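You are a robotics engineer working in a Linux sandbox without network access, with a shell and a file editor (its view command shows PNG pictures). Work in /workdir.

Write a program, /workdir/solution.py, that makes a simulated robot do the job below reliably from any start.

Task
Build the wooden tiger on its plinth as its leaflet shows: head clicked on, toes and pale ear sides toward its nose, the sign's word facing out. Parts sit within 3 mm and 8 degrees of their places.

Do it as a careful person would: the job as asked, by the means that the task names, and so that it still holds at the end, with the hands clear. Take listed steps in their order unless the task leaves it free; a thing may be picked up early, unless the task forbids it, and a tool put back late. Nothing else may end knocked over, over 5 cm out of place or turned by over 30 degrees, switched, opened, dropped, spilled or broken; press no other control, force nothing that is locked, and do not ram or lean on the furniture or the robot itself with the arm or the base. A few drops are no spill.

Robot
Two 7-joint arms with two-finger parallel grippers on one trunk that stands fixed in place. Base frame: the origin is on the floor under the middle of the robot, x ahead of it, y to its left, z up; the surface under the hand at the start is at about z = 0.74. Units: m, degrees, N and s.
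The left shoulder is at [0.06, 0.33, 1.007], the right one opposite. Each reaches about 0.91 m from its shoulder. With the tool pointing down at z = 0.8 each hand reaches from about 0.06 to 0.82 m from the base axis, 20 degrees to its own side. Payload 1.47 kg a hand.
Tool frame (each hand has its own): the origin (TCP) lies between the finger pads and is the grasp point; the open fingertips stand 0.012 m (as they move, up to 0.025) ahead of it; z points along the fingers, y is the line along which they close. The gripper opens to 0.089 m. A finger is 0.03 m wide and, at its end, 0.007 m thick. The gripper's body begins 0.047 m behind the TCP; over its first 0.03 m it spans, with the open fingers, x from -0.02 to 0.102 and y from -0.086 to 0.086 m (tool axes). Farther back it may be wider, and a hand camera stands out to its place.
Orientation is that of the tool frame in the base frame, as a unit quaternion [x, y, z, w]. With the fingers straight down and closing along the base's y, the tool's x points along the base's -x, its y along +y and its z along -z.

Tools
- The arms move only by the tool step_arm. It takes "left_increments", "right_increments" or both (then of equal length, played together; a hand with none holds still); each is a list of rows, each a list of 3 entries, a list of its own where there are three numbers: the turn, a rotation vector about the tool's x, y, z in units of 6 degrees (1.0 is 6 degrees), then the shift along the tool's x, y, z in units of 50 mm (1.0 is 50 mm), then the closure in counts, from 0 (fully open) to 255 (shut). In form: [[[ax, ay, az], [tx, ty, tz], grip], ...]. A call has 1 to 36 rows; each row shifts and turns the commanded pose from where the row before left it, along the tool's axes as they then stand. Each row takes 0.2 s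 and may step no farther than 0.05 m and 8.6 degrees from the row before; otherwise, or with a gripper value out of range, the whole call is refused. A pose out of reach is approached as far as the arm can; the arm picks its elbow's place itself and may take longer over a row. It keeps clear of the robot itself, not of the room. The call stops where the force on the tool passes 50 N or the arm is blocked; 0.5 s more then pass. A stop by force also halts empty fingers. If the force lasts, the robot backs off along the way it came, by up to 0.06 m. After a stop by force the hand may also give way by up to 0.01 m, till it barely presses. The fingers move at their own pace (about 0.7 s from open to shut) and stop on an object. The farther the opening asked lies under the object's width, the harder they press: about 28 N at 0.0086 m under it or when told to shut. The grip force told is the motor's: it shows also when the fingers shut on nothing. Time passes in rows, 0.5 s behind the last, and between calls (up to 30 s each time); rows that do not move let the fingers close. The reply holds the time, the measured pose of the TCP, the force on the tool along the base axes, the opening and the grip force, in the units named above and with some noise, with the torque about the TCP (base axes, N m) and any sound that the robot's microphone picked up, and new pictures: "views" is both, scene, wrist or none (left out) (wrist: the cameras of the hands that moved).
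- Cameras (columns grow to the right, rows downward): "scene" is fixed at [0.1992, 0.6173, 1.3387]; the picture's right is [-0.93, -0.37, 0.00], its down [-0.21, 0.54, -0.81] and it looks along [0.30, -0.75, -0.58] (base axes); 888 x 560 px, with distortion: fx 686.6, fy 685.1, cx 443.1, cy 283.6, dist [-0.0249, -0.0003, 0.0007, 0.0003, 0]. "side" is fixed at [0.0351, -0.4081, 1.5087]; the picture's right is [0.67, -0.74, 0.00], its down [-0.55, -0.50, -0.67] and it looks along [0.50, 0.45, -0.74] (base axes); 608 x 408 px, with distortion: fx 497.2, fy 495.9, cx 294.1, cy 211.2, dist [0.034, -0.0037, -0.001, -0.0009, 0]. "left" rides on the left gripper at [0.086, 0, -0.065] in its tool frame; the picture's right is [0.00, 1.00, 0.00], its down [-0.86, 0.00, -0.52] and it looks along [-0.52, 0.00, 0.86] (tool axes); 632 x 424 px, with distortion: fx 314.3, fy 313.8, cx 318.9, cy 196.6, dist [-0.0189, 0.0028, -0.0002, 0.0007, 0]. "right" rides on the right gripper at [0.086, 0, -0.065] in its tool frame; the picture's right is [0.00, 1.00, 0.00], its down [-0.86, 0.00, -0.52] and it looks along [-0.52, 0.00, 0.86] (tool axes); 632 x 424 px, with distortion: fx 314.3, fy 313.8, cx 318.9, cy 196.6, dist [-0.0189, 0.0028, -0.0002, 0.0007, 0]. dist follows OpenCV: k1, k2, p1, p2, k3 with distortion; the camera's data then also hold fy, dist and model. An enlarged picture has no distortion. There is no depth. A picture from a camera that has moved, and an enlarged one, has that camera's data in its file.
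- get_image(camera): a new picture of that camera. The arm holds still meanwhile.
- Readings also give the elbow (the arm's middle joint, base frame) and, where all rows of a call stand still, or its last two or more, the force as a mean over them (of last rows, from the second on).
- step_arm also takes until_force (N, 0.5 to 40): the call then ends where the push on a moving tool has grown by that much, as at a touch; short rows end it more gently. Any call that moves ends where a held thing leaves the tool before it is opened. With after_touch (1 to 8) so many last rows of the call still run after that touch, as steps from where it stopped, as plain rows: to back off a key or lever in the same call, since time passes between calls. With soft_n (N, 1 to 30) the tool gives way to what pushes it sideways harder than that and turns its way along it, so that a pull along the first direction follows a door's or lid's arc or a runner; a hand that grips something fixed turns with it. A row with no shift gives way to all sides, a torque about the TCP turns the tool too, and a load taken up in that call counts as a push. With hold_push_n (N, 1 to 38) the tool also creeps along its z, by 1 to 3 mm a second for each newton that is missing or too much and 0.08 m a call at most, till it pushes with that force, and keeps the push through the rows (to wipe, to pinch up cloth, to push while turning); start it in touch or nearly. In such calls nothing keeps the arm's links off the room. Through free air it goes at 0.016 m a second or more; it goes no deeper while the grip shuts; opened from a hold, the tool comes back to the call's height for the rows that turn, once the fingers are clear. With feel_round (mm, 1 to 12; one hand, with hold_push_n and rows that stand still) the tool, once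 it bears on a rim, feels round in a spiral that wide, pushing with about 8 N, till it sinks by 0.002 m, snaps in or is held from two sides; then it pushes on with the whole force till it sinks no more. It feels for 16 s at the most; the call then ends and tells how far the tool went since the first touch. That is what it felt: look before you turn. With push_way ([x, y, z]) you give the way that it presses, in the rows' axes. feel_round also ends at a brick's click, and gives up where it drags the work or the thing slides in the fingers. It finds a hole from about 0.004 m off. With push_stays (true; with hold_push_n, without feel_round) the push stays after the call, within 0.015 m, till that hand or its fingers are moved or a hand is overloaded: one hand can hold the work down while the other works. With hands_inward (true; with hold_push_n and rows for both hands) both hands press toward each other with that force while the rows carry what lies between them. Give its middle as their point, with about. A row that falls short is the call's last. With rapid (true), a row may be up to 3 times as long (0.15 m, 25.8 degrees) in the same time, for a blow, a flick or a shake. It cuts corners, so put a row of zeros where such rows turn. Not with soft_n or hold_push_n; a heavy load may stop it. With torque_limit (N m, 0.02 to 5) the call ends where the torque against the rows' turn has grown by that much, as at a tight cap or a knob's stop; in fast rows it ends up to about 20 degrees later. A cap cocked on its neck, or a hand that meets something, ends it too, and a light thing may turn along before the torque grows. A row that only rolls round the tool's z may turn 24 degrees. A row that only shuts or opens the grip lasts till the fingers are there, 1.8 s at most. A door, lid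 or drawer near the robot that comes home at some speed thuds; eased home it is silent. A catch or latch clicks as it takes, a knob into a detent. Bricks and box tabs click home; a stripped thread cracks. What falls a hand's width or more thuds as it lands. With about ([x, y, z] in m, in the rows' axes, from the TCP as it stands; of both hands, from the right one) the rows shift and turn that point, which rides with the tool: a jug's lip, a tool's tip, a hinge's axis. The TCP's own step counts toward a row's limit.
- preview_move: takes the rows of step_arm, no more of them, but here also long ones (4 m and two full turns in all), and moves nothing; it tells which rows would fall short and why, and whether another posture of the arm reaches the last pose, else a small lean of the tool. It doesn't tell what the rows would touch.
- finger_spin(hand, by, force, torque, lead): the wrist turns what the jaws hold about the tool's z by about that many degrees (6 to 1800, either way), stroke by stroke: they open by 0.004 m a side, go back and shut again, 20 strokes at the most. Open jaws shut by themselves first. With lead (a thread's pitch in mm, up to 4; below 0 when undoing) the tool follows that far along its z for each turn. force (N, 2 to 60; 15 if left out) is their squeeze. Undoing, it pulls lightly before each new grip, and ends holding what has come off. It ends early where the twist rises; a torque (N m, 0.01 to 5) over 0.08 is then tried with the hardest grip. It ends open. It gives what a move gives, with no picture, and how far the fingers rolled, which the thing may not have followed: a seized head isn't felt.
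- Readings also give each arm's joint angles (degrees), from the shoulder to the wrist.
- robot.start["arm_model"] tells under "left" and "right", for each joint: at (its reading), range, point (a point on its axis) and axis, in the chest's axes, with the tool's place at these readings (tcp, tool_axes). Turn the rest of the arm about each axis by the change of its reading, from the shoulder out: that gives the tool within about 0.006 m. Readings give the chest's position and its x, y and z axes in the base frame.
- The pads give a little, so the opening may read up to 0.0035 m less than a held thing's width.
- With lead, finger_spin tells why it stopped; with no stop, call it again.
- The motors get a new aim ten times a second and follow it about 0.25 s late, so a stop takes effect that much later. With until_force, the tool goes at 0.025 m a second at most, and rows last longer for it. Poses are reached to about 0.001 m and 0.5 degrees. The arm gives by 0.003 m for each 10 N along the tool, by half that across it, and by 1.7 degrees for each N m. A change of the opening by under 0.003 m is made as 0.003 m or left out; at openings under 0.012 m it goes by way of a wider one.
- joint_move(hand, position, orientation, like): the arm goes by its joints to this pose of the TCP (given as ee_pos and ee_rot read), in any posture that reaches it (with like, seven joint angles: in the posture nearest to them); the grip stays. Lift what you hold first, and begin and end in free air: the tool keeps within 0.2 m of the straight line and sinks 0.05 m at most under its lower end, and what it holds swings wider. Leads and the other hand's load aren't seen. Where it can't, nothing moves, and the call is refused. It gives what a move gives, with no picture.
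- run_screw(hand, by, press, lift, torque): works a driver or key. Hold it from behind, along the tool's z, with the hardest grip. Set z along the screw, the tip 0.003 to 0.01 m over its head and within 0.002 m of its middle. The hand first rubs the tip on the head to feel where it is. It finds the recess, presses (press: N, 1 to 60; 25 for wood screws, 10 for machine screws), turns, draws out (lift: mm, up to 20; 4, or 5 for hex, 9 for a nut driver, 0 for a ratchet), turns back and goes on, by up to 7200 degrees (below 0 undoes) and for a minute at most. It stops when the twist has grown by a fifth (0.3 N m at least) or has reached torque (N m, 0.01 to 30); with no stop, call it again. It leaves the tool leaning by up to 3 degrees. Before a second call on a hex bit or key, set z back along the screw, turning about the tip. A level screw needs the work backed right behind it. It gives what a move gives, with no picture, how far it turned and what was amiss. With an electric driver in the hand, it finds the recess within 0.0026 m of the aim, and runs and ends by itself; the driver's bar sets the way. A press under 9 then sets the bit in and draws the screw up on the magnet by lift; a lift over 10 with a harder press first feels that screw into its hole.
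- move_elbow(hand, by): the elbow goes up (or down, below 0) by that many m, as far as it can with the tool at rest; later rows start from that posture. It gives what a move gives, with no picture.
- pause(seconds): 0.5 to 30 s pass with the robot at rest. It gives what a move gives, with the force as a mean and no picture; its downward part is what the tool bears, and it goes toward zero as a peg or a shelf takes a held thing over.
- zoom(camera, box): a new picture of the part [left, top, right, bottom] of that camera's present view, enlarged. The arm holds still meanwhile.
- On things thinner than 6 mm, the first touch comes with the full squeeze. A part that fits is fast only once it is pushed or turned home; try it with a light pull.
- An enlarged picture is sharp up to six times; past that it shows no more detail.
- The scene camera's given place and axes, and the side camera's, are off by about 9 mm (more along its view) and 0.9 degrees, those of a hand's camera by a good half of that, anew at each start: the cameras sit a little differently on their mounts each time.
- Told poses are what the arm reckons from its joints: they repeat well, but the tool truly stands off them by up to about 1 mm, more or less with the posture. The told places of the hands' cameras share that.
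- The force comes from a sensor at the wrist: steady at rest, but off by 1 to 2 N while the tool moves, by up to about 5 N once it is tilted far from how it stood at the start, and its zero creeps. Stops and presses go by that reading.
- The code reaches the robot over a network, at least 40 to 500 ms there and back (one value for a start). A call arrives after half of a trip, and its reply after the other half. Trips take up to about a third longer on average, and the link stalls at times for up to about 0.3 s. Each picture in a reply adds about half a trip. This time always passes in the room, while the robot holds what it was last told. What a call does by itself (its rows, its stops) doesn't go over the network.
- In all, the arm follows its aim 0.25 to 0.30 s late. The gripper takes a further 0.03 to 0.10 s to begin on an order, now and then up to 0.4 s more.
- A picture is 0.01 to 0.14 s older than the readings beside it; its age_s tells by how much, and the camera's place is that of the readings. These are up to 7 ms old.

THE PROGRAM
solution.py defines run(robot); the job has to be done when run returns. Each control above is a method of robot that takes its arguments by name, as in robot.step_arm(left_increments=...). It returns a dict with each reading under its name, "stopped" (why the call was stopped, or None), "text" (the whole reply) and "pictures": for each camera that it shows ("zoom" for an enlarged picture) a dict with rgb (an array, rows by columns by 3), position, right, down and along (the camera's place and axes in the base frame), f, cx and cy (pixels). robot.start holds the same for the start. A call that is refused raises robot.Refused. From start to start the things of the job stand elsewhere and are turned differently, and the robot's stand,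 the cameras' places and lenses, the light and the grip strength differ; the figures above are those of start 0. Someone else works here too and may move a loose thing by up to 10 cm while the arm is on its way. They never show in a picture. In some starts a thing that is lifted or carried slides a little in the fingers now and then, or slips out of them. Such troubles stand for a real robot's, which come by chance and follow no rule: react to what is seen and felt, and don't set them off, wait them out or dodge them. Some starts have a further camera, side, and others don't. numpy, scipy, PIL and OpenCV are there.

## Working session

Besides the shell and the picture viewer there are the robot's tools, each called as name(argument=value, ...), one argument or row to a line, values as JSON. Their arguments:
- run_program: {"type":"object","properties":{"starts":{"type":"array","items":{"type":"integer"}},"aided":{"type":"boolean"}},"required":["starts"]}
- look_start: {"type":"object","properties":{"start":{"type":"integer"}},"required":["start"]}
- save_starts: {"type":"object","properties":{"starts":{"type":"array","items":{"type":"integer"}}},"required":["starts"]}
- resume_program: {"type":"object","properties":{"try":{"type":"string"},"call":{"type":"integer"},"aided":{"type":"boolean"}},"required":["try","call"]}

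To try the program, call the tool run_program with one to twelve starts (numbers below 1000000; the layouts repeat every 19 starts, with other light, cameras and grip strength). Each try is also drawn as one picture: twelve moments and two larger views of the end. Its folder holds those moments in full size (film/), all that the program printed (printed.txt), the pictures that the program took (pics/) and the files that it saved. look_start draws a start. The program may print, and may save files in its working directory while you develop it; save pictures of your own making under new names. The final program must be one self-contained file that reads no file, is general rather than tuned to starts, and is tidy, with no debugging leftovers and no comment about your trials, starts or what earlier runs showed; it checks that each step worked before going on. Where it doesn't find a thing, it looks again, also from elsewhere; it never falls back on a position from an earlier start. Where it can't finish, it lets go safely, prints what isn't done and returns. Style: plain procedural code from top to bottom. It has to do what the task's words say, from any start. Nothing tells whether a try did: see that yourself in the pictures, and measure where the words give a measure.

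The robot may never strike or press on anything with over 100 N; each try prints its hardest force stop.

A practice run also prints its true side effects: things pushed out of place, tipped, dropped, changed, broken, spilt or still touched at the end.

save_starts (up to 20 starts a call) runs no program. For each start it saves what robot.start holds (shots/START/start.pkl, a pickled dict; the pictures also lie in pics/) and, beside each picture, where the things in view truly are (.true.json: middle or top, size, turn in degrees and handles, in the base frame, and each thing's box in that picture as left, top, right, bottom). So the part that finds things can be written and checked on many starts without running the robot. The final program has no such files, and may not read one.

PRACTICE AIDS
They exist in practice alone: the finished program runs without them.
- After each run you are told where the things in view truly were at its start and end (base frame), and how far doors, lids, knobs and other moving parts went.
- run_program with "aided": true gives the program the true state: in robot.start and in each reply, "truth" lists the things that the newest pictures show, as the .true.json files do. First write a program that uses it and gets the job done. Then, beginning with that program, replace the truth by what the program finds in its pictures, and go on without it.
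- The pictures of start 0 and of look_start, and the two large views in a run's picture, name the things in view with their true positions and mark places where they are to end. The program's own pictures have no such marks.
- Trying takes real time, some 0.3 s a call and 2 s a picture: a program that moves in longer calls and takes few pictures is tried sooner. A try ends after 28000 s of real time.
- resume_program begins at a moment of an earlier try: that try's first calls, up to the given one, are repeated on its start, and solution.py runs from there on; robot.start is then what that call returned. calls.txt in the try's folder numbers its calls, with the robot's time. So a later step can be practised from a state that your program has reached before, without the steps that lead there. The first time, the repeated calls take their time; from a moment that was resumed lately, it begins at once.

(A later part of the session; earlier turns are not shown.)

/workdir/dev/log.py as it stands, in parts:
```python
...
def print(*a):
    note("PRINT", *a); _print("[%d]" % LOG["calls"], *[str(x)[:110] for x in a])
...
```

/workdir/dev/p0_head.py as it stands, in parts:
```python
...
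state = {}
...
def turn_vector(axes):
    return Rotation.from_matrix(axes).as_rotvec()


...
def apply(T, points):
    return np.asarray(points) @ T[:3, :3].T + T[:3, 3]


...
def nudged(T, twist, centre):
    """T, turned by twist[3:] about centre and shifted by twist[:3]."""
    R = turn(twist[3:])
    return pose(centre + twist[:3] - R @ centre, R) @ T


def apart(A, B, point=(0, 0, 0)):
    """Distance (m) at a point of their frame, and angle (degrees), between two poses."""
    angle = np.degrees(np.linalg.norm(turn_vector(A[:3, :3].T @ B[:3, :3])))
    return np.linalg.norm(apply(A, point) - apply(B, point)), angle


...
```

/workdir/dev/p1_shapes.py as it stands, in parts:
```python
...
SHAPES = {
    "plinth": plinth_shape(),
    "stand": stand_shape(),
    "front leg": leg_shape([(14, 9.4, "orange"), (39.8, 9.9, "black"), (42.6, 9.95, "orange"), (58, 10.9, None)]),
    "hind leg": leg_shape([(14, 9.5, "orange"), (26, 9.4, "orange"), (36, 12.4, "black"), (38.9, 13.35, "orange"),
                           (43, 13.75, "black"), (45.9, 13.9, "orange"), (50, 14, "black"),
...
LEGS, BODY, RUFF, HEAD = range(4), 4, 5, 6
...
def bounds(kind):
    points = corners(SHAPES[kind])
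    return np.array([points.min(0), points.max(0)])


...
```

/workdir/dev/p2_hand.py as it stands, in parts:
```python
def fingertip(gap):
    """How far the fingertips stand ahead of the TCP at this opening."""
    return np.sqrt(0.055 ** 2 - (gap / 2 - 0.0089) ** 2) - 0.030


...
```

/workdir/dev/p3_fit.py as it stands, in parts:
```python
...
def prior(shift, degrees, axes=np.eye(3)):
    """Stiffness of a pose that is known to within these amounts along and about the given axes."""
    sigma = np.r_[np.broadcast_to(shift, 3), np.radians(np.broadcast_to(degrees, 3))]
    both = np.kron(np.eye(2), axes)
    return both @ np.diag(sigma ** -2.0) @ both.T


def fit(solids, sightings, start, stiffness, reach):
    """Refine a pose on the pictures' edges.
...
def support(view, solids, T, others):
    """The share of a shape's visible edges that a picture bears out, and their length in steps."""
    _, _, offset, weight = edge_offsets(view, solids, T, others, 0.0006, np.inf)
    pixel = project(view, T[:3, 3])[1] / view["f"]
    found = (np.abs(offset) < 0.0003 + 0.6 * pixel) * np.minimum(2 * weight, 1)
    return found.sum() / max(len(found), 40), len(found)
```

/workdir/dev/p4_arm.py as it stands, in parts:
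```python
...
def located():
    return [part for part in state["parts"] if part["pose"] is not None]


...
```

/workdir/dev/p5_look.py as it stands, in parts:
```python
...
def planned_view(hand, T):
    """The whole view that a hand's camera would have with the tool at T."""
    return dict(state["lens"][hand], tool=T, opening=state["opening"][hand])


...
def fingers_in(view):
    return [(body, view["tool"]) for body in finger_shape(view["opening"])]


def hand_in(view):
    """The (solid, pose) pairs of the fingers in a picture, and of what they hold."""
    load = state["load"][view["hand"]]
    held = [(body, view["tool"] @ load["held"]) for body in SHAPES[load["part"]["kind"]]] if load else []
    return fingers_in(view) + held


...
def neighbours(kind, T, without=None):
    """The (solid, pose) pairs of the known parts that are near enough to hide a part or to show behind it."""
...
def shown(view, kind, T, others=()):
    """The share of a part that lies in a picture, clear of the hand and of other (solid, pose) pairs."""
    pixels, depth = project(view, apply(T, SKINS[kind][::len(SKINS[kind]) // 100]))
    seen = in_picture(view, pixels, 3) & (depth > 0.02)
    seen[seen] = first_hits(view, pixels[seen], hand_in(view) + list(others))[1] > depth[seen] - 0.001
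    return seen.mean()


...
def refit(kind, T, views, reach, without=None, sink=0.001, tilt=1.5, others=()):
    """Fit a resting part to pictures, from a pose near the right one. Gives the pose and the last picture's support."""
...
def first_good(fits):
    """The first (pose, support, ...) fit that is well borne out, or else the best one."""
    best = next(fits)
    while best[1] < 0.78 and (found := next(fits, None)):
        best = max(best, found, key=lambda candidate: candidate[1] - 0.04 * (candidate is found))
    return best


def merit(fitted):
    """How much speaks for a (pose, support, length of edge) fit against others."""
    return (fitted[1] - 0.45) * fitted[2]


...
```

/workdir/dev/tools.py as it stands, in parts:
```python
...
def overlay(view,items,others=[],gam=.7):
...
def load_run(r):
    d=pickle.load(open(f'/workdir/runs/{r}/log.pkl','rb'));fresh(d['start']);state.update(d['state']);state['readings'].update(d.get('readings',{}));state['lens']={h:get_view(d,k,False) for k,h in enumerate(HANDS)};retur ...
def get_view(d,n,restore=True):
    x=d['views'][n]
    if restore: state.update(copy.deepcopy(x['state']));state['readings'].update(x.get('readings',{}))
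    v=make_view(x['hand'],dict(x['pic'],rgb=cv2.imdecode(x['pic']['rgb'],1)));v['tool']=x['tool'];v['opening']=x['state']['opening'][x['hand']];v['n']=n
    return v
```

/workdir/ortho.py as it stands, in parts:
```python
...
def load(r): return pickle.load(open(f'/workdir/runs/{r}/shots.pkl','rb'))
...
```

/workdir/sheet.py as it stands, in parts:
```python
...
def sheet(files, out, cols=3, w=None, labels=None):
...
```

```bash
cd /workdir; cat dev/t_hand.py; cat dev/tools.py; cat dev/v.py; sed -n 1,93p dev/p0_head.py | tail -60
```

```text
exec(open('/workdir/dev/env.py').read())
import re
for r in sys.argv[1:]:
    d=load_run(r);L=open(f'/workdir/runs/{r}/log.txt').read();o=[]
    for m in re.finditer(r'in hand \[(\d+)\] (\(.*?\))(\(.*?\)) (\S+)',L):
        n=int(m[1]);v=get_view(d,n);h=v['hand'];ld=state['load'][h];k=ld['part']['kind'];A=ld['held']
        snap=lambda *a:v; tool=lambda h:v['tool']
        old=d['views'][min(n+1,len(d['views'])-1)]['state']['load'][h]
        ok=look_in_hand(h,.003 if re.search(r'measure \w+ \[%d, '%(n+1),L) else .006);c=bounds(k).mean(0)*(1,1,0)
        if old and old['part']['kind']==k:
            e=apart(old['held'],ld['held'],c)
            if e[0]>.0007: o.append('%s[%d] old %.1f new %.1f'%(k,n,apart(A,old['held'],c)[0]*1e3,apart(A,ld['held'],c)[0]*1e3))
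    print(r,len(re.findall('in hand',L)),'; '.join(o),flush=True)
import pickle,sys,os,time,glob,copy
sys.path.insert(0,'/workdir')
from sheet import sheet
import truth as TR
np.set_printoptions(precision=2,suppress=True,linewidth=170)
def rgb_of(view,gam=.7): return (255*(np.clip(view['smooth'],0,255)/255.)**gam).astype('u1').copy()
def overlay(view,items,others=[],gam=.7):
    im=rgb_of(view,gam)
    for solids,T in items:
        pl,ways,off,w=edge_offsets(view,solids,T,others,0.0008)
        px=project(view,pl)[0]
        for p,o,ww in zip(px,off,w):
            c=(0,255,0) if ww>.3 and abs(o)<.0003 else (255,0,255) if ww>.3 else (0,80,255)
            cv2.circle(im,tuple((p*16).astype(int)),14,c,-1,cv2.LINE_AA,4)
    return im
def loadshots(r): return pickle.load(open(f'/workdir/runs/{r}/shots.pkl','rb'))
def desc(T): return np.r_[T[:3,3]*1e3,Rotation.from_matrix(T[:3,:3]).as_euler('ZYX',degrees=True)]
def topmap(extra=None,scale=400):
    im=np.zeros((int(1.0*scale),int(1.3*scale),3),'u1')+30
    def put(P,col):
        for p in P[np.argsort(P[:,2])]:
            cv2.circle(im,(int((.65-p[1])*scale),int((1.05-p[0])*scale)),2,col(p),-1)
    put(state['clutter'],lambda p:tuple(int(c) for c in cv2.applyColorMap(np.uint8([[np.clip((p[2]-.74)/.3*255,0,255)]]),cv2.COLORMAP_JET)[0,0][::-1]))
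    for part in state['parts']:
        if part['pose'] is not None: put(apply(part['pose'],SKINS[part['kind']][::5]),lambda p:(230,230,230))
    return im
def load_run(r):
    d=pickle.load(open(f'/workdir/runs/{r}/log.pkl','rb'));fresh(d['start']);state.update(d['state']);state['readings'].update(d.get('readings',{}));state['lens']={h:get_view(d,k,False) for k,h in enumerate(HANDS)};return d
def get_view(d,n,restore=True):
    x=d['views'][n]
    if restore: state.update(copy.deepcopy(x['state']));state['readings'].update(x.get('readings',{}))
    v=make_view(x['hand'],dict(x['pic'],rgb=cv2.imdecode(x['pic']['rgb'],1)));v['tool']=x['tool'];v['opening']=x['state']['opening'][x['hand']];v['n']=n
    return v
exec(open('/workdir/dev/env.py').read())
ims=[];lab=[]
for a in sys.argv[1:]:
    r,ns=a.split(':');d=load_run(r)
    for n in map(int,ns.split(',')):
        v=get_view(d,n)
        E=[e for e in d['events'] if e[3][-1]==n]
        L=state['load'][v['hand']]
        if E:
            e=max(E,key=lambda e:e[5][1]);kind,T=e[1],e[5][0]
            wo=[p for p in state['parts'] if p['kind']==kind and p['pose'] is not None and apart(p['pose'],T)[0]<.02]
            ims.append(overlay(v,[(shape_of(kind),T)],hand_in(v)+neighbours(kind,T,wo[0] if wo else None)));lab.append('%s %d %s %.2f'%(r,n,kind,e[5][1]))
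        elif L and v['f']>400:
            nx=d['views'][min(n+1,len(d['views'])-1)]['state']['load'][v['hand']] or L
            ims.append(overlay(v,[(SHAPES[L['part']['kind']],v['tool']@nx['held'])],fingers_in(v)));lab.append('%s %d held'%(r,n))
        else: ims.append(rgb_of(v));lab.append('%s %d'%(r,n))
sheet(ims,'/workdir/pics/a.png',3 if len(ims)>4 else 2,520 if len(ims)>4 else 632,lab)
def about(axis, degrees):
    return turn(np.asarray(axis) * np.radians(degrees))


def turn_vector(axes):
    return Rotation.from_matrix(axes).as_rotvec()


def inverse(T):
    return pose(-T[:3, :3].T @ T[:3, 3], T[:3, :3].T)


def apply(T, points):
    return np.asarray(points) @ T[:3, :3].T + T[:3, 3]


def shifted(T, shift):
    return pose(T[:3, 3] + shift, T[:3, :3])


def raised(T, height):
    return shifted(T, max(0, height - T[2, 3]) * Z)


def nudged(T, twist, centre):
    """T, turned by twist[3:] about centre and shifted by twist[:3]."""
    R = turn(twist[3:])
    return pose(centre + twist[:3] - R @ centre, R) @ T


def apart(A, B, point=(0, 0, 0)):
    """Distance (m) at a point of their frame, and angle (degrees), between two poses."""
    angle = np.degrees(np.linalg.norm(turn_vector(A[:3, :3].T @ B[:3, :3])))
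    return np.linalg.norm(apply(A, point) - apply(B, point)), angle


def heading(vector):
    return np.degrees(np.arctan2(vector[1], vector[0]))


def lean(vector):
    """Degrees between a unit vector and straight up."""
    return np.degrees(np.arccos(np.clip(vector[2], -1, 1)))


def wrap(degrees):
    return (degrees + 180) % 360 - 180


def unit(vector):
    return vector / max(np.linalg.norm(vector), 1e-12)


def grid(*values):
    return np.stack(np.meshgrid(*values, indexing="ij"), -1).reshape(-1, len(values)).astype(float)


def downward(yaw, pitch=0):
    """Tool axes with the camera's side at this heading and the fingers tipped toward it."""
    return about(Z, yaw) @ about(X, 180) @ about(Y, pitch)
```

```bash
cd /workdir; export OMP_NUM_THREADS=1 OPENBLAS_NUM_THREADS=1; cat > dev/t_swing.py <<'EOF'
exec(open('/workdir/dev/env.py').read())
def cands(d,n,reach=.006,angles=(0,-15,15,-35,35)):
    view=get_view(d,n);hand=view['hand'];load=state['load'][hand];kind=load['part']['kind'];T=view['tool']@load['held']
    others, down = fingers_in(view) + neighbours(kind, T), -view["tool"][2, :3] * (1, 0, 1)
    stiffness, pads = prior((0.003, 0.0005, 0.003), (1.5, 5, 4)), (fingertip(load["width"]) - 0.006) * Z
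    def fitted(start, within=0.001):
        held = fit(SHAPES[kind], [(view, view["tool"], others)], start, stiffness, within)
        return held, *support(view, SHAPES[kind], view["tool"] @ held, others)
    out=[('stay',fitted(load['held']))]
    for angle in angles:
        for drop in (0,.008): out.append(('%d/%d'%(angle,drop*1e3),fitted(nudged(load["held"], np.r_[drop * down, np.radians(angle) * Y], pads), reach)))
    return view,kind,load['held'],others,out
if __name__=='__main__':
  ims=[];lab=[]
  for a in sys.argv[1:]:
    r,ns=a.split(':');d=load_run(r)
    for n in map(int,ns.split(',')):
        view,kind,A,others,out=cands(d,n);m=bounds(kind).mean(0)
        print(r,n,kind)
        for name,(H,s,c) in out: print('  %-7s'%name,np.round((apply(H,m)-apply(A,m))*1e3,1),np.round(np.degrees(turn_vector(H[:3,:3]@A[:3,:3].T)),1),'%.2f %d merit %.0f'%(s,c,(s-.45)*c))
        for name,(H,s,c) in (out[0],max(out,key=lambda o:o[1][1]),max(out,key=lambda o:merit(o[1]))):
            ims.append(overlay(view,[(SHAPES[kind],view['tool']@H)],others));lab.append('%s %d %s %.2f %d'%(r,n,name,s,c))
  sheet(ims,'/workdir/pics/a.png',3,520,lab)
EOF
python dev/t_swing.py 024_start121:76,102,104
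```

```text
024_start121 76 ear
  stay    [-0.4 -0.3  0.7] [-1.2 -0.3 -0.5] 0.82 193 merit 72
  0/0     [-4.  -0.3 -0.7] [-1.5 -3.7  0.6] 0.62 190 merit 33
  0/8     [-0.3 -0.   7.6] [-0.2  0.4 -1.3] 0.45 196 merit 0
  -15/0   [ 1.6 -0.5 -2.8] [ -1.8 -18.7  -0.8] 0.95 167 merit 84
  -15/8   [-2.1 -0.2  2.6] [ -1.1 -16.4  -0.7] 0.78 165 merit 55
  15/0    [ 0.  -0.4  0.4] [-0.9 14.4 -0.2] 0.58 213 merit 28
  15/8    [ 1.1 -0.1  5.8] [-0.2 15.4 -0.9] 0.47 219 merit 4
  -35/0   [ 0.3 -0.6 -3.7] [ -1.8 -35.1  -0.5] 0.95 146 merit 73
  -35/8   [-3.7 -0.2  1.8] [ -1.3 -34.7  -0.4] 0.89 140 merit 62
  35/0    [ 1.4 -0.3  0.9] [-0.4 37.7 -0.7] 0.59 235 merit 34
  35/8    [ 2.5 -0.2  5.1] [-0.  32.1 -1. ] 0.51 236 merit 14
024_start121 102 ear
  stay    [-0.4 -0.6  0.7] [-0.5 -0.1 -0.9] 0.84 196 merit 77
  0/0     [-3.9 -0.6 -0.2] [-0.7 -5.  -0.2] 0.63 190 merit 35
  0/8     [-0.8  0.1  8.4] [-0.9  0.6 -1.3] 0.45 199 merit -0
  -15/0   [ 1.5 -0.7 -2.7] [ -1.5 -18.4  -1. ] 0.94 170 merit 84
  -15/8   [-4.3 -0.1  6.4] [ -0.6 -13.7  -1.1] 0.68 166 merit 39
  15/0    [ 3.9 -0.8 -5.2] [-1.3 15.5 -2.3] 0.69 230 merit 56
  15/8    [ 0.  -0.   7.3] [-0.7 15.2 -1.3] 0.43 221 merit -3
  -35/0   [-6.6 -0.5 -1.2] [ -1.3 -34.7   0.3] 0.65 143 merit 28
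  -35/8   [-4.2 -0.2  2.6] [ -1.1 -34.6  -0.8] 0.84 142 merit 55
  35/0    [ 5.7 -0.9 -6. ] [-1.4 33.  -2.6] 0.63 250 merit 45
  35/8    [ 2.7 -0.2  5.5] [-0.2 36.2 -1.8] 0.47 244 merit 5
024_start121 104 ear
  stay    [ 1.1 -0.2 -1.4] [-0.1 -0.3  0.2] 0.68 220 merit 51
  0/0     [ 1.1 -0.2 -1.4] [ 0.1 -0.2  0.2] 0.69 220 merit 52
  0/8     [-3.5  0.2  2.6] [0.2 0.1 0.9] 0.78 198 merit 64
  -15/0   [-3.8  0.1  1.1] [ -0.1 -14.    1.2] 0.84 172 merit 68
  -15/8   [-5.1  0.2  2.2] [ -0.1 -15.    1.3] 0.86 170 merit 69
  15/0    [-0.3 -0.1  1.5] [ 0.9 17.2  0.4] 0.90 234 merit 104
  15/8    [-1.2 -0.   2.4] [ 1.1 18.8  0.4] 0.88 236 merit 102
  -35/0   [-5.5  0.  -0.1] [ -0.2 -34.9   1.9] 0.85 172 merit 69
  -35/8   [-6.7  0.1  1.2] [ -0.1 -33.7   2. ] 0.84 170 merit 66
  35/0    [ 1.9 -0.2 -1.5] [ 0.6 32.3 -0.2] 0.77 266 merit 85
  35/8    [-2.5  0.3  4.6] [ 1.1 34.  -0. ] 0.73 255 merit 71
```

View /workdir/pics/a.png

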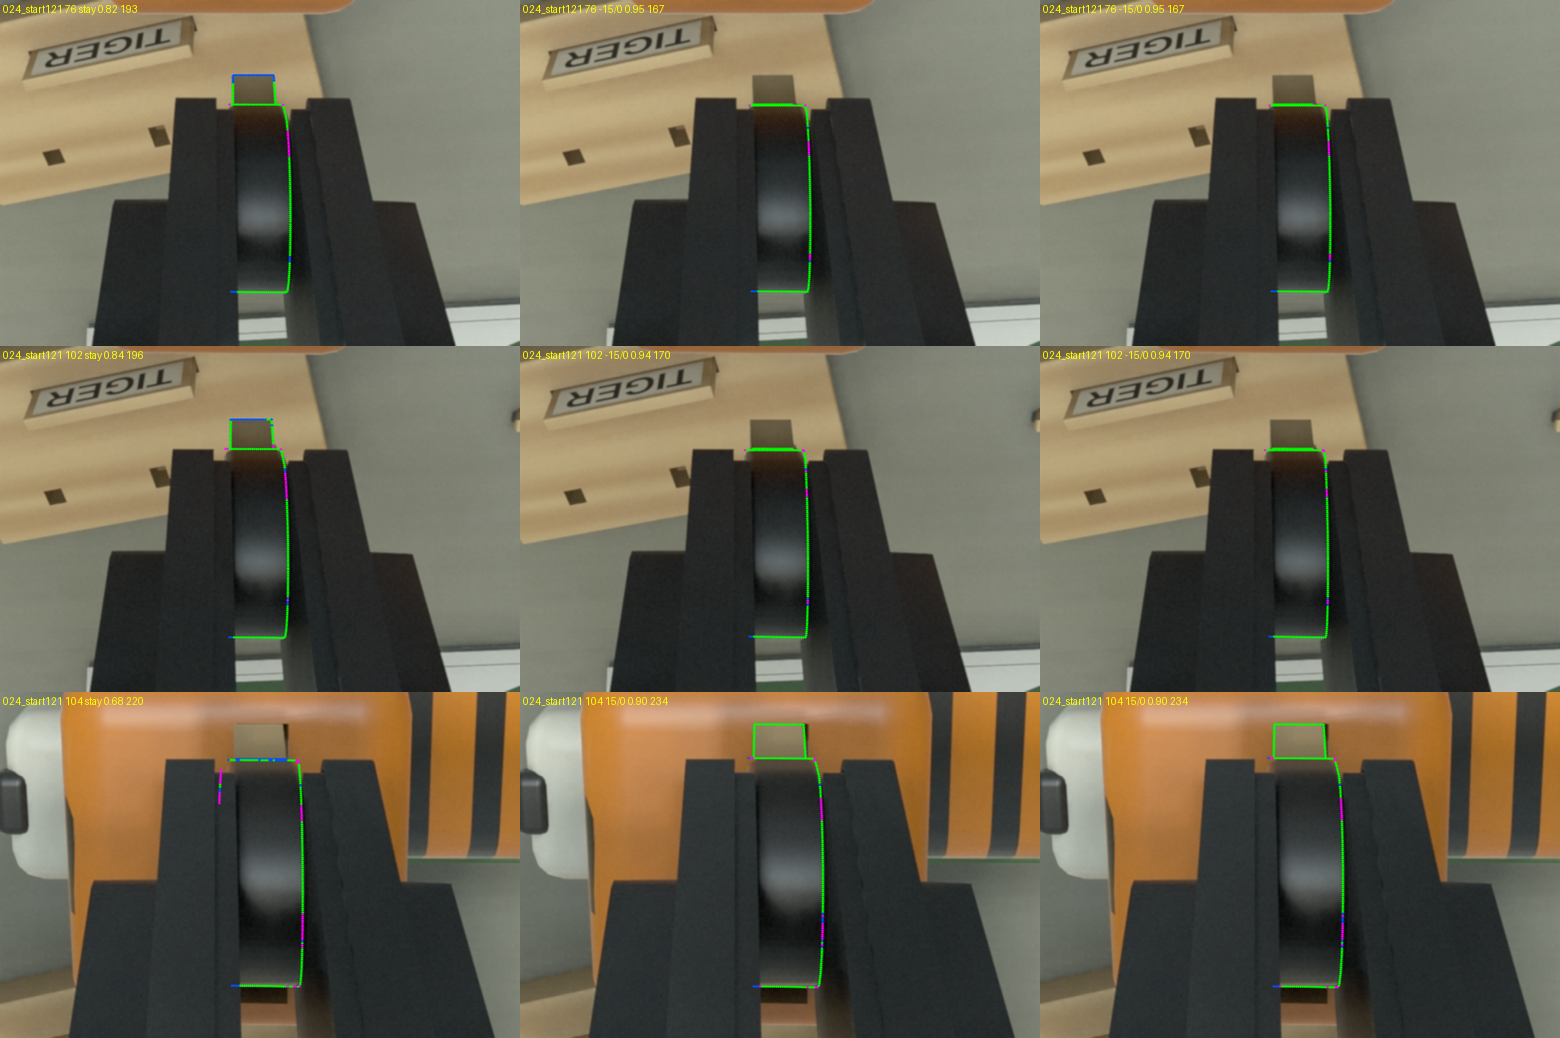

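```bash
cd /workdir; export OMP_NUM_THREADS=1 OPENBLAS_NUM_THREADS=1; cat > dev/t_swing2.py <<'EOF'
exec(open('/workdir/dev/env.py').read())
import re
R=[]
for r in sys.argv[2:]:
    d=load_run(r);L=open(f'/workdir/runs/{r}/log.txt').read()
    for m in re.finditer(r'in hand \[(\d+)\] (\(.*?\))(\(.*?\)) (\S+)',L):
        n=int(m[1]);view=get_view(d,n);hand=view['hand'];load=state['load'][hand]
        if not load or float(m[4])<0: continue
        kind=load['part']['kind'];T=view['tool']@load['held']
        reach=.003 if re.search(r'measure \w+ \[%d, '%(n+1),L) else .006
        old=d['views'][min(n+1,len(d['views'])-1)]['state']['load'][hand]
        old=old['held'] if old and old['part']['kind']==kind else None
        others=fingers_in(view)+[(b,p['pose']) for p in located() for b in SHAPES[p['kind']]]
        down=-view["tool"][2, :3] * (1, 0, 1)
        stiffness, pads = prior((0.003, 0.0005, 0.003), (1.5, 5, 4)), (fingertip(load["width"]) - 0.006) * Z
        def fitted(start, within=0.001):
            held = fit(SHAPES[kind], [(view, view["tool"], others)], start, stiffness, within)
            return held, *support(view, SHAPES[kind], view["tool"] @ held, others)
        t=time.process_time()
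        out=[fitted(load['held'])]+[fitted(nudged(load["held"], np.r_[drop * down, np.radians(angle) * Y], pads), reach) for angle in (0,-15,15,-35,35) for drop in (0,.008)]
        R.append(dict(run=r,n=n,kind=kind,A=load['held'],old=old,oldshare=float(m[4]),out=out,cpu=time.process_time()-t))
    print(r,len(R),flush=True)
    pickle.dump(R,open(sys.argv[1],'wb'))
EOF
grep -n "def located" -A3 dev/p*.py
A=$(cd runs; ls -d 02[0-4]_start* | awk 'NR%2'); B=$(cd runs; ls -d 02[0-4]_start* | awk 'NR%2==0')
(python dev/t_swing2.py /tmp/swA.pkl $A > /tmp/swA.txt 2>&1 &) ; (python dev/t_swing2.py /tmp/swB.pkl $B > /tmp/swB.txt 2>&1 &) ; sleep 240; cat /tmp/swA.txt /tmp/swB.txt
```

```text
dev/p4_arm.py:127:def located():
dev/p4_arm.py-128-    return [part for part in state["parts"] if part["pose"] is not None]
dev/p4_arm.py-129-
dev/p4_arm.py-130-
020_start19 26
020_start21 50
020_start23 75
020_start32 98
021_start24 122
021_start28 149
021_start36 172
020_start20 23
020_start22 46
020_start25 71
020_start34 100
021_start26 125
021_start30 148
021_start46 171
```

```bash
sleep 450; tail -n 2 /tmp/swA.txt /tmp/swB.txt; pgrep -f t_swing2
```

```text
==> /tmp/swA.txt <==
024_start120 474
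024_start122 497

==> /tmp/swB.txt <==
024_start121 475
024_start123 513
```

```bash
cd /workdir; export OMP_NUM_THREADS=1 OPENBLAS_NUM_THREADS=1; cat > dev/t_swing3.py <<'EOF'
exec(open('/workdir/dev/env.py').read())
R=pickle.load(open('/tmp/swA.pkl','rb'))+pickle.load(open('/tmp/swB.pkl','rb'))
NM=['stay']+['%d/%d'%(a,b) for a in (0,-15,15,-35,35) for b in (0,8)]
def ruleB(out):
    m=first_good(iter(out[1:])); return m if m[1]>out[0][1]+.03 else out[0]
def ruleC(out):
    m=max(out[1:],key=merit); return m if merit(m)>merit(out[0])+.03*out[0][2] and m[1]>out[0][1]+.03 else out[0]
def far(r,A,B):
    e=apart(A,B,bounds(r['kind']).mean(0)*(1,1,0)); return e[0]>.001 or e[1]>3
def txt(r,f):
    i=[k for k,o in enumerate(r['out']) if o is f][0];e=apart(r['A'],f[0],bounds(r['kind']).mean(0)*(1,1,0))
    return '%s %.1fmm %.0fdeg %.2f/%d'%(NM[i],e[0]*1e3,e[1],f[1],f[2])
print(len(R),np.mean([r['cpu'] for r in R]))
for r in R:
    b,c=ruleB(r['out']),ruleC(r['out'])
    o=r['old'] if r['old'] is not None else r['A']
    if far(r,b[0],c[0]) or far(r,o,b[0]) or apart(r['A'],o)[1]>5:
        e=apart(r['A'],o,bounds(r['kind']).mean(0)*(1,1,0))
        print(r['run'],r['n'],r['kind'],'| old %.1fmm %.0fdeg %.2f'%(e[0]*1e3,e[1],r['oldshare']),'| stay %.2f/%d'%r['out'][0][1:],'| B',txt(r,b),'| C',txt(r,c) if c is not b else '=')
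EOF
python dev/t_swing3.py
```

```text
1010 1.2751103415980198
020_start19 132 sign | old 1.0mm 2deg 0.88 | stay 0.87/216 | B stay 0.2mm 0deg 0.87/216 | C =
020_start21 76 ear | old 3.0mm 2deg 0.97 | stay 0.59/199 | B 0/0 3.0mm 2deg 0.97/200 | C 15/8 4.3mm 4deg 0.99/201
021_start24 101 sign | old 4.1mm 9deg 0.71 | stay 0.98/682 | B stay 1.0mm 1deg 0.98/682 | C =
021_start24 105 sign | old 3.6mm 8deg 0.72 | stay 0.85/701 | B stay 3.5mm 8deg 0.85/701 | C =
021_start36 47 hind leg | old 0.8mm 1deg 0.78 | stay 0.78/979 | B 0/0 0.5mm 8deg 0.89/966 | C =
021_start36 49 hind leg | old 0.7mm 7deg 0.90 | stay 0.91/990 | B stay 0.7mm 7deg 0.91/990 | C =
023_start112 61 ruff | old 0.0mm 0deg 0.52 | stay 0.52/566 | B stay 1.2mm 1deg 0.52/566 | C =
023_start112 62 ruff | old 0.0mm 0deg 0.52 | stay 0.51/566 | B stay 1.2mm 1deg 0.51/566 | C =
023_start112 63 ruff | old 0.0mm 0deg 0.52 | stay 0.51/566 | B stay 1.2mm 1deg 0.51/566 | C =
023_start112 64 ruff | old 0.0mm 0deg 0.52 | stay 0.51/567 | B stay 1.2mm 1deg 0.51/567 | C =
023_start112 65 ruff | old 0.0mm 0deg 0.67 | stay 0.67/574 | B stay 1.2mm 0deg 0.67/574 | C =
023_start112 76 head | old 0.0mm 0deg 0.30 | stay 0.12/821 | B 0/8 13.1mm 7deg 0.30/702 | C =
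023_start112 77 head | old 0.0mm 0deg 0.30 | stay 0.11/817 | B 0/8 13.2mm 7deg 0.30/700 | C =
023_start112 78 head | old 0.0mm 0deg 0.30 | stay 0.11/815 | B 0/8 13.3mm 7deg 0.30/700 | C =
023_start112 79 head | old 0.0mm 0deg 0.30 | stay 0.11/815 | B 0/8 13.3mm 7deg 0.30/700 | C =
023_start112 80 head | old 0.0mm 0deg 0.31 | stay 0.09/822 | B 0/8 12.5mm 6deg 0.24/703 | C -35/8 19.2mm 40deg 0.26/577
023_start114 83 ear | old 0.5mm 1deg 0.82 | stay 0.83/197 | B stay 0.5mm 1deg 0.83/197 | C 15/0 3.1mm 8deg 0.88/206
024_start120 101 sign | old 1.2mm 1deg 0.79 | stay 0.83/685 | B stay 1.2mm 1deg 0.83/685 | C -15/0 1.8mm 5deg 0.88/668
020_start25 83 ear | old 1.8mm 3deg 0.89 | stay 0.89/193 | B stay 1.8mm 3deg 0.89/193 | C 0/8 5.7mm 2deg 0.94/197
020_start25 101 sign | old 1.7mm 1deg 0.68 | stay 0.82/671 | B stay 1.2mm 1deg 0.82/671 | C 0/8 2.3mm 0deg 0.85/666
020_start25 103 sign | old 0.0mm 0deg 0.32 | stay 0.00/0 | B 15/0 7.6mm 15deg 0.74/192 | C =
021_start30 49 hind leg | old 0.8mm 7deg 0.88 | stay 0.88/969 | B stay 0.8mm 7deg 0.88/969 | C =
022_start103 106 ear | old 0.8mm 2deg 0.82 | stay 0.82/206 | B stay 0.8mm 2deg 0.82/206 | C 15/0 1.1mm 5deg 0.85/206
022_start107 83 ear | old 2.0mm 6deg 0.80 | stay 0.79/198 | B stay 2.0mm 6deg 0.79/198 | C =
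023_start109 105 sign | old 6.8mm 3deg 0.80 | stay 0.92/698 | B stay 0.6mm 1deg 0.92/698 | C =
024_start121 76 ear | old 5.4mm 19deg 0.95 | stay 0.94/195 | B stay 0.9mm 1deg 0.94/195 | C =
024_start121 78 ear | old 1.9mm 0deg 0.86 | stay 0.85/177 | B stay 1.9mm 0deg 0.85/177 | C 15/0 5.2mm 17deg 0.89/235
024_start121 80 ear | old 0.0mm 0deg 0.89 | stay 0.90/172 | B stay 1.4mm 1deg 0.90/172 | C 15/8 6.3mm 19deg 0.96/224
024_start121 102 ear | old 5.2mm 18deg 0.94 | stay 0.91/196 | B stay 1.0mm 1deg 0.91/196 | C =
024_start121 104 ear | old 7.6mm 14deg 0.87 | stay 0.68/220 | B -15/0 7.6mm 14deg 0.87/172 | C 15/0 5.1mm 17deg 0.90/234
024_start121 106 ear | old 3.6mm 1deg 0.94 | stay 0.89/178 | B 0/0 3.7mm 1deg 0.95/185 | C stay 1.0mm 1deg 0.89/178
024_start121 108 ear | old 0.0mm 0deg 0.89 | stay 0.89/182 | B stay 0.4mm 1deg 0.89/182 | C 35/0 10.8mm 32deg 0.95/239
024_start121 150 ear | old 2.4mm 1deg 0.94 | stay 0.82/179 | B stay 0.5mm 1deg 0.82/179 | C =
024_start121 157 ear | old 0.9mm 2deg 0.87 | stay 0.86/288 | B stay 0.9mm 2deg 0.86/288 | C 15/8 6.3mm 15deg 0.97/259
024_start123 26 front leg | old 0.0mm 0deg 0.19 | stay 0.12/632 | B 0/0 4.9mm 4deg 0.19/615 | C -35/8 32.9mm 43deg 0.22/243
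024_start123 27 front leg | old 0.0mm 0deg 0.18 | stay 0.04/631 | B -15/0 8.4mm 16deg 0.18/574 | C -35/8 31.7mm 42deg 0.15/239
024_start123 28 front leg | old 0.0mm 0deg 0.18 | stay 0.04/638 | B -15/0 8.4mm 16deg 0.18/575 | C -35/8 31.7mm 42deg 0.14/239
024_start123 29 front leg | old 0.0mm 0deg 0.18 | stay 0.04/632 | B -15/0 8.4mm 16deg 0.18/574 | C -35/8 31.6mm 42deg 0.15/241
```

```bash
cd /workdir; export OMP_NUM_THREADS=1 OPENBLAS_NUM_THREADS=1; grep -n "neighbours(" dev/p*.py | cut -c1-170; cat > dev/t_nb.py <<'EOF'
exec(open('/workdir/dev/env.py').read())
import re
def everything(kind, T, without=None):
    near=[]
    for part in state["parts"]:
        place = part["pose"]
        if kind == "plinth" and part["step"] is not None:
            place = None if part["step"] in LEGS else T @ part["seat"]
        if place is not None and part is not without:
            near += [(body, place) for body in SHAPES[part["kind"]]]
    return near
old=neighbours;tt=[0,0];N=0
for r in sys.argv[1:]:
    d=load_run(r);L=open(f'/workdir/runs/{r}/log.txt').read();o=[]
    for m in re.finditer(r'measure ([a-z ]+) \[(\d+)\]',L):
        kind,n=m[1],int(m[2]);v=get_view(d,n)
        E=[e for e in d['events'] if e[3]==[n] and e[1]==kind]
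        if not E: continue
        T=E[0][2];reach=E[0][4]
        wo=[p for p in state['parts'] if p['kind']==kind and p['pose'] is not None and apart(p['pose'],T)[0]<.02]
        if not wo: continue
        res=[]
        for k,f in enumerate((old,everything)):
            neighbours=f;t=time.process_time();res.append(refit(kind,T,[v],reach,wo[0],.002));tt[k]+=time.process_time()-t
        N+=1;e=apart(res[0][0],res[1][0],bounds(kind).mean(0))
        if e[0]>.0006 or abs(res[0][1]-res[1][1])>.06: o.append('%s[%d] %.1fmm %.2f/%d>%.2f/%d'%(kind,n,e[0]*1e3,*res[0][1:],*res[1][1:]))
    print(r,'; '.join(o),flush=True)
print(N,tt)
EOF
A=$(cd runs; ls -d 02[34]_start* | awk 'NR%2'); B=$(cd runs; ls -d 02[34]_start* | awk 'NR%2==0')
(python dev/t_nb.py $A > /tmp/nA.txt 2>&1 &) ; python dev/t_nb.py $B > /tmp/nB.txt 2>&1; sleep 20; cat /tmp/nA.txt /tmp/nB.txt
```

```text
dev/p5_look.py:78:def neighbours(kind, T, without=None):
dev/p5_look.py:119:    others, points, middle = neighbours(kind, T, without), thinned(obstacles()), middle_of(kind, T)
dev/p5_look.py:145:    solids, others = shape_of(kind), neighbours(kind, T, without) + list(others)
dev/p5_look.py:176:        starts = [by_its_word(view, T, hand_in(view) + neighbours(kind, T, without))]
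dev/p5_look.py:226:                hidden = hand_in(view) + neighbours(kind, T, parts[k])
dev/p6_search.py:80:    solids, others = SHAPES[kind], neighbours(kind, T)
dev/p8_build.py:13:    others, down = fingers_in(view) + neighbours(kind, T), -view["tool"][2, :3] * (1, 0, 1)
dev/p8_build.py:76:    hidden = shown(planned_view(hand, tool(hand)), kind, T, neighbours(kind, T, part)) < 0.3
dev/p8_build.py:167:    others, near = neighbours(kind, host["pose"], host), posture(hand, G)
023_start108 
023_start110 
023_start112 
023_start114 
024_start116 
024_start118 
024_start120 
024_start122 
293 [39.618676224, 53.83365140200001]
023_start109 
023_start111 
023_start113 tail[113] 1.8mm 0.53/450>0.73/351
023_start115 
024_start117 
024_start119 tail[120] 0.3mm 0.73/438>0.85/435
024_start121 
024_start123 
313 [42.6494117730001, 58.023504500000044]
```

```bash
cd /workdir; export OMP_NUM_THREADS=1 OPENBLAS_NUM_THREADS=1; cat > /tmp/t.py <<'EOF'
exec(open('/workdir/dev/env.py').read())
d=load_run('024_start117');v=get_view(d,109)
E=[e for e in d['events'] if e[3]==[109]]
p=[p for p in state['parts'] if p['kind']=='sign'][0]
for e in E: print(np.round((e[5][0]-E[0][2])[:3,3]*1e3,1),'%.2f %d'%e[5][1:])
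oth=hand_in(v)+neighbours('sign',E[0][2],p)
print(shown(planned_view(v['hand'],v['tool']),'sign',E[0][2],neighbours('sign',E[0][2],p)),len(oth))
b=max(E,key=lambda e:e[5][1])
sheet([overlay(v,[(SHAPES['sign'],T)],oth) for T in (E[0][2],E[0][5][0],b[5][0])],'/workdir/pics/a.png',3,520,['start','first','best'])
EOF
python /tmp/t.py
```

```text
[ 1.4 -0.2 -0.1] 0.54 419
[ 6.9  0.1 -0.1] 0.63 193
[ 1.5 -0.2 -0.1] 0.54 419
[ 1.4 -0.2 -0.1] 0.54 419
[-4.9 -0.5  0.7] 0.44 449
[ 1.4 -0.2 -0.1] 0.54 416
[ 1.5 -0.2  0. ] 0.54 416
[8. 0. 0.] 0.00 0
[6.8 4.  0. ] 0.62 194
[ 6.5  8.8 -0.1] 0.68 194
[ 1.   8.3 -0.3] 0.45 421
[-5.4  2.6 -0. ] 0.41 449
[-8.9  2.2  0.1] 0.41 458
[-8.9  2.2  0.1] 0.41 458
[-8.6 -4.8  0.1] 0.40 470
[-5.1 -3.8 -0.1] 0.40 458
[ 1.2 -8.5  0.6] 0.57 428
[ 7.2 -6.8 -0.2] 0.63 193
[ 7.1 -4.7 -0. ] 0.63 195
0.5192307692307693 92
```

View /workdir/pics/a.png

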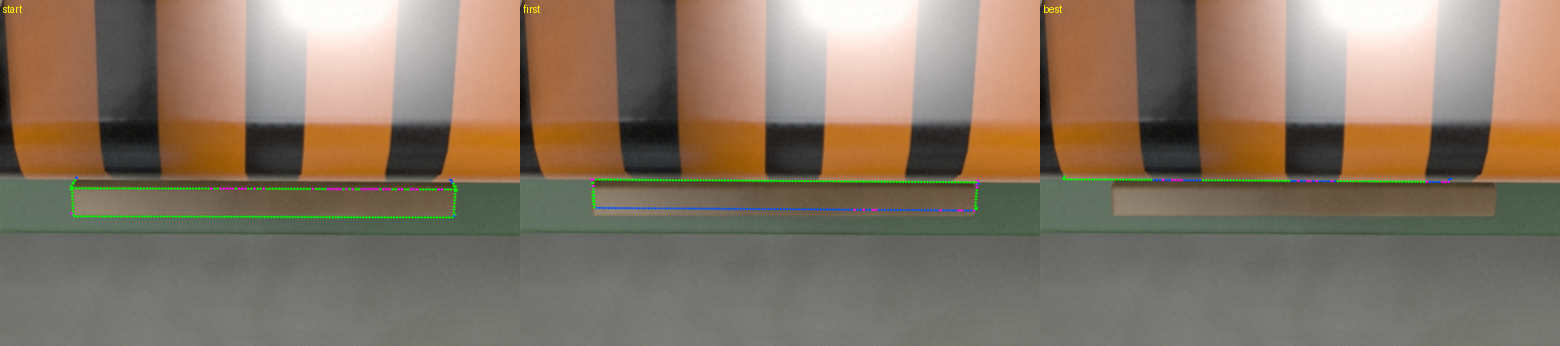

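```bash
cd /workdir; export OMP_NUM_THREADS=1 OPENBLAS_NUM_THREADS=1; python - <<'EOF'
s=open('dev/t_swing3.py').read()
s=s.replace("""    m=max(out[1:],key=merit); return m if merit(m)>merit(out[0])+.03*out[0][2] and m[1]>out[0][1]+.03 else out[0]""",
"""    fits=[out[1]] if max(out[0][1],out[1][1])>=.78 else out[1:]
    return max([f for f in fits if f[1]>out[0][1]+.03],key=merit,default=out[0])""").replace("or far(r,o,b[0]) or apart(r['A'],o)[1]>5","")
open('dev/t_swing4.py','w').write(s)
EOF
python dev/t_swing4.py; cat dev/ed.py
```

```text
1010 1.2751103415980198
023_start112 80 head | old 0.0mm 0deg 0.31 | stay 0.09/822 | B 0/8 12.5mm 6deg 0.24/703 | C -35/8 19.2mm 40deg 0.26/577
024_start121 104 ear | old 7.6mm 14deg 0.87 | stay 0.68/220 | B -15/0 7.6mm 14deg 0.87/172 | C 15/0 5.1mm 17deg 0.90/234
024_start123 26 front leg | old 0.0mm 0deg 0.19 | stay 0.12/632 | B 0/0 4.9mm 4deg 0.19/615 | C -35/8 32.9mm 43deg 0.22/243
024_start123 27 front leg | old 0.0mm 0deg 0.18 | stay 0.04/631 | B -15/0 8.4mm 16deg 0.18/574 | C -35/8 31.7mm 42deg 0.15/239
024_start123 28 front leg | old 0.0mm 0deg 0.18 | stay 0.04/638 | B -15/0 8.4mm 16deg 0.18/575 | C -35/8 31.7mm 42deg 0.14/239
024_start123 29 front leg | old 0.0mm 0deg 0.18 | stay 0.04/632 | B -15/0 8.4mm 16deg 0.18/574 | C -35/8 31.6mm 42deg 0.15/241
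def sub(f,a,b,n=1):
    f='/workdir/dev/'+f+'.py';s=open(f).read(); assert a in s,(f,a); open(f,'w').write(s.replace(a,b) if n==0 else s.replace(a,b,n))
def redef(f,name,new):
    import re
    f='/workdir/dev/'+f+'.py';s=open(f).read();a=s.index('def '+name+'(')
    m=re.search(r'\n\n\n(?=\S)',s[a:]);b=a+m.start()+1 if m else len(s)
    open(f,'w').write(s[:a]+new.strip('\n')+'\n'+s[b:] if new else s[:a]+s[b+2:])
```

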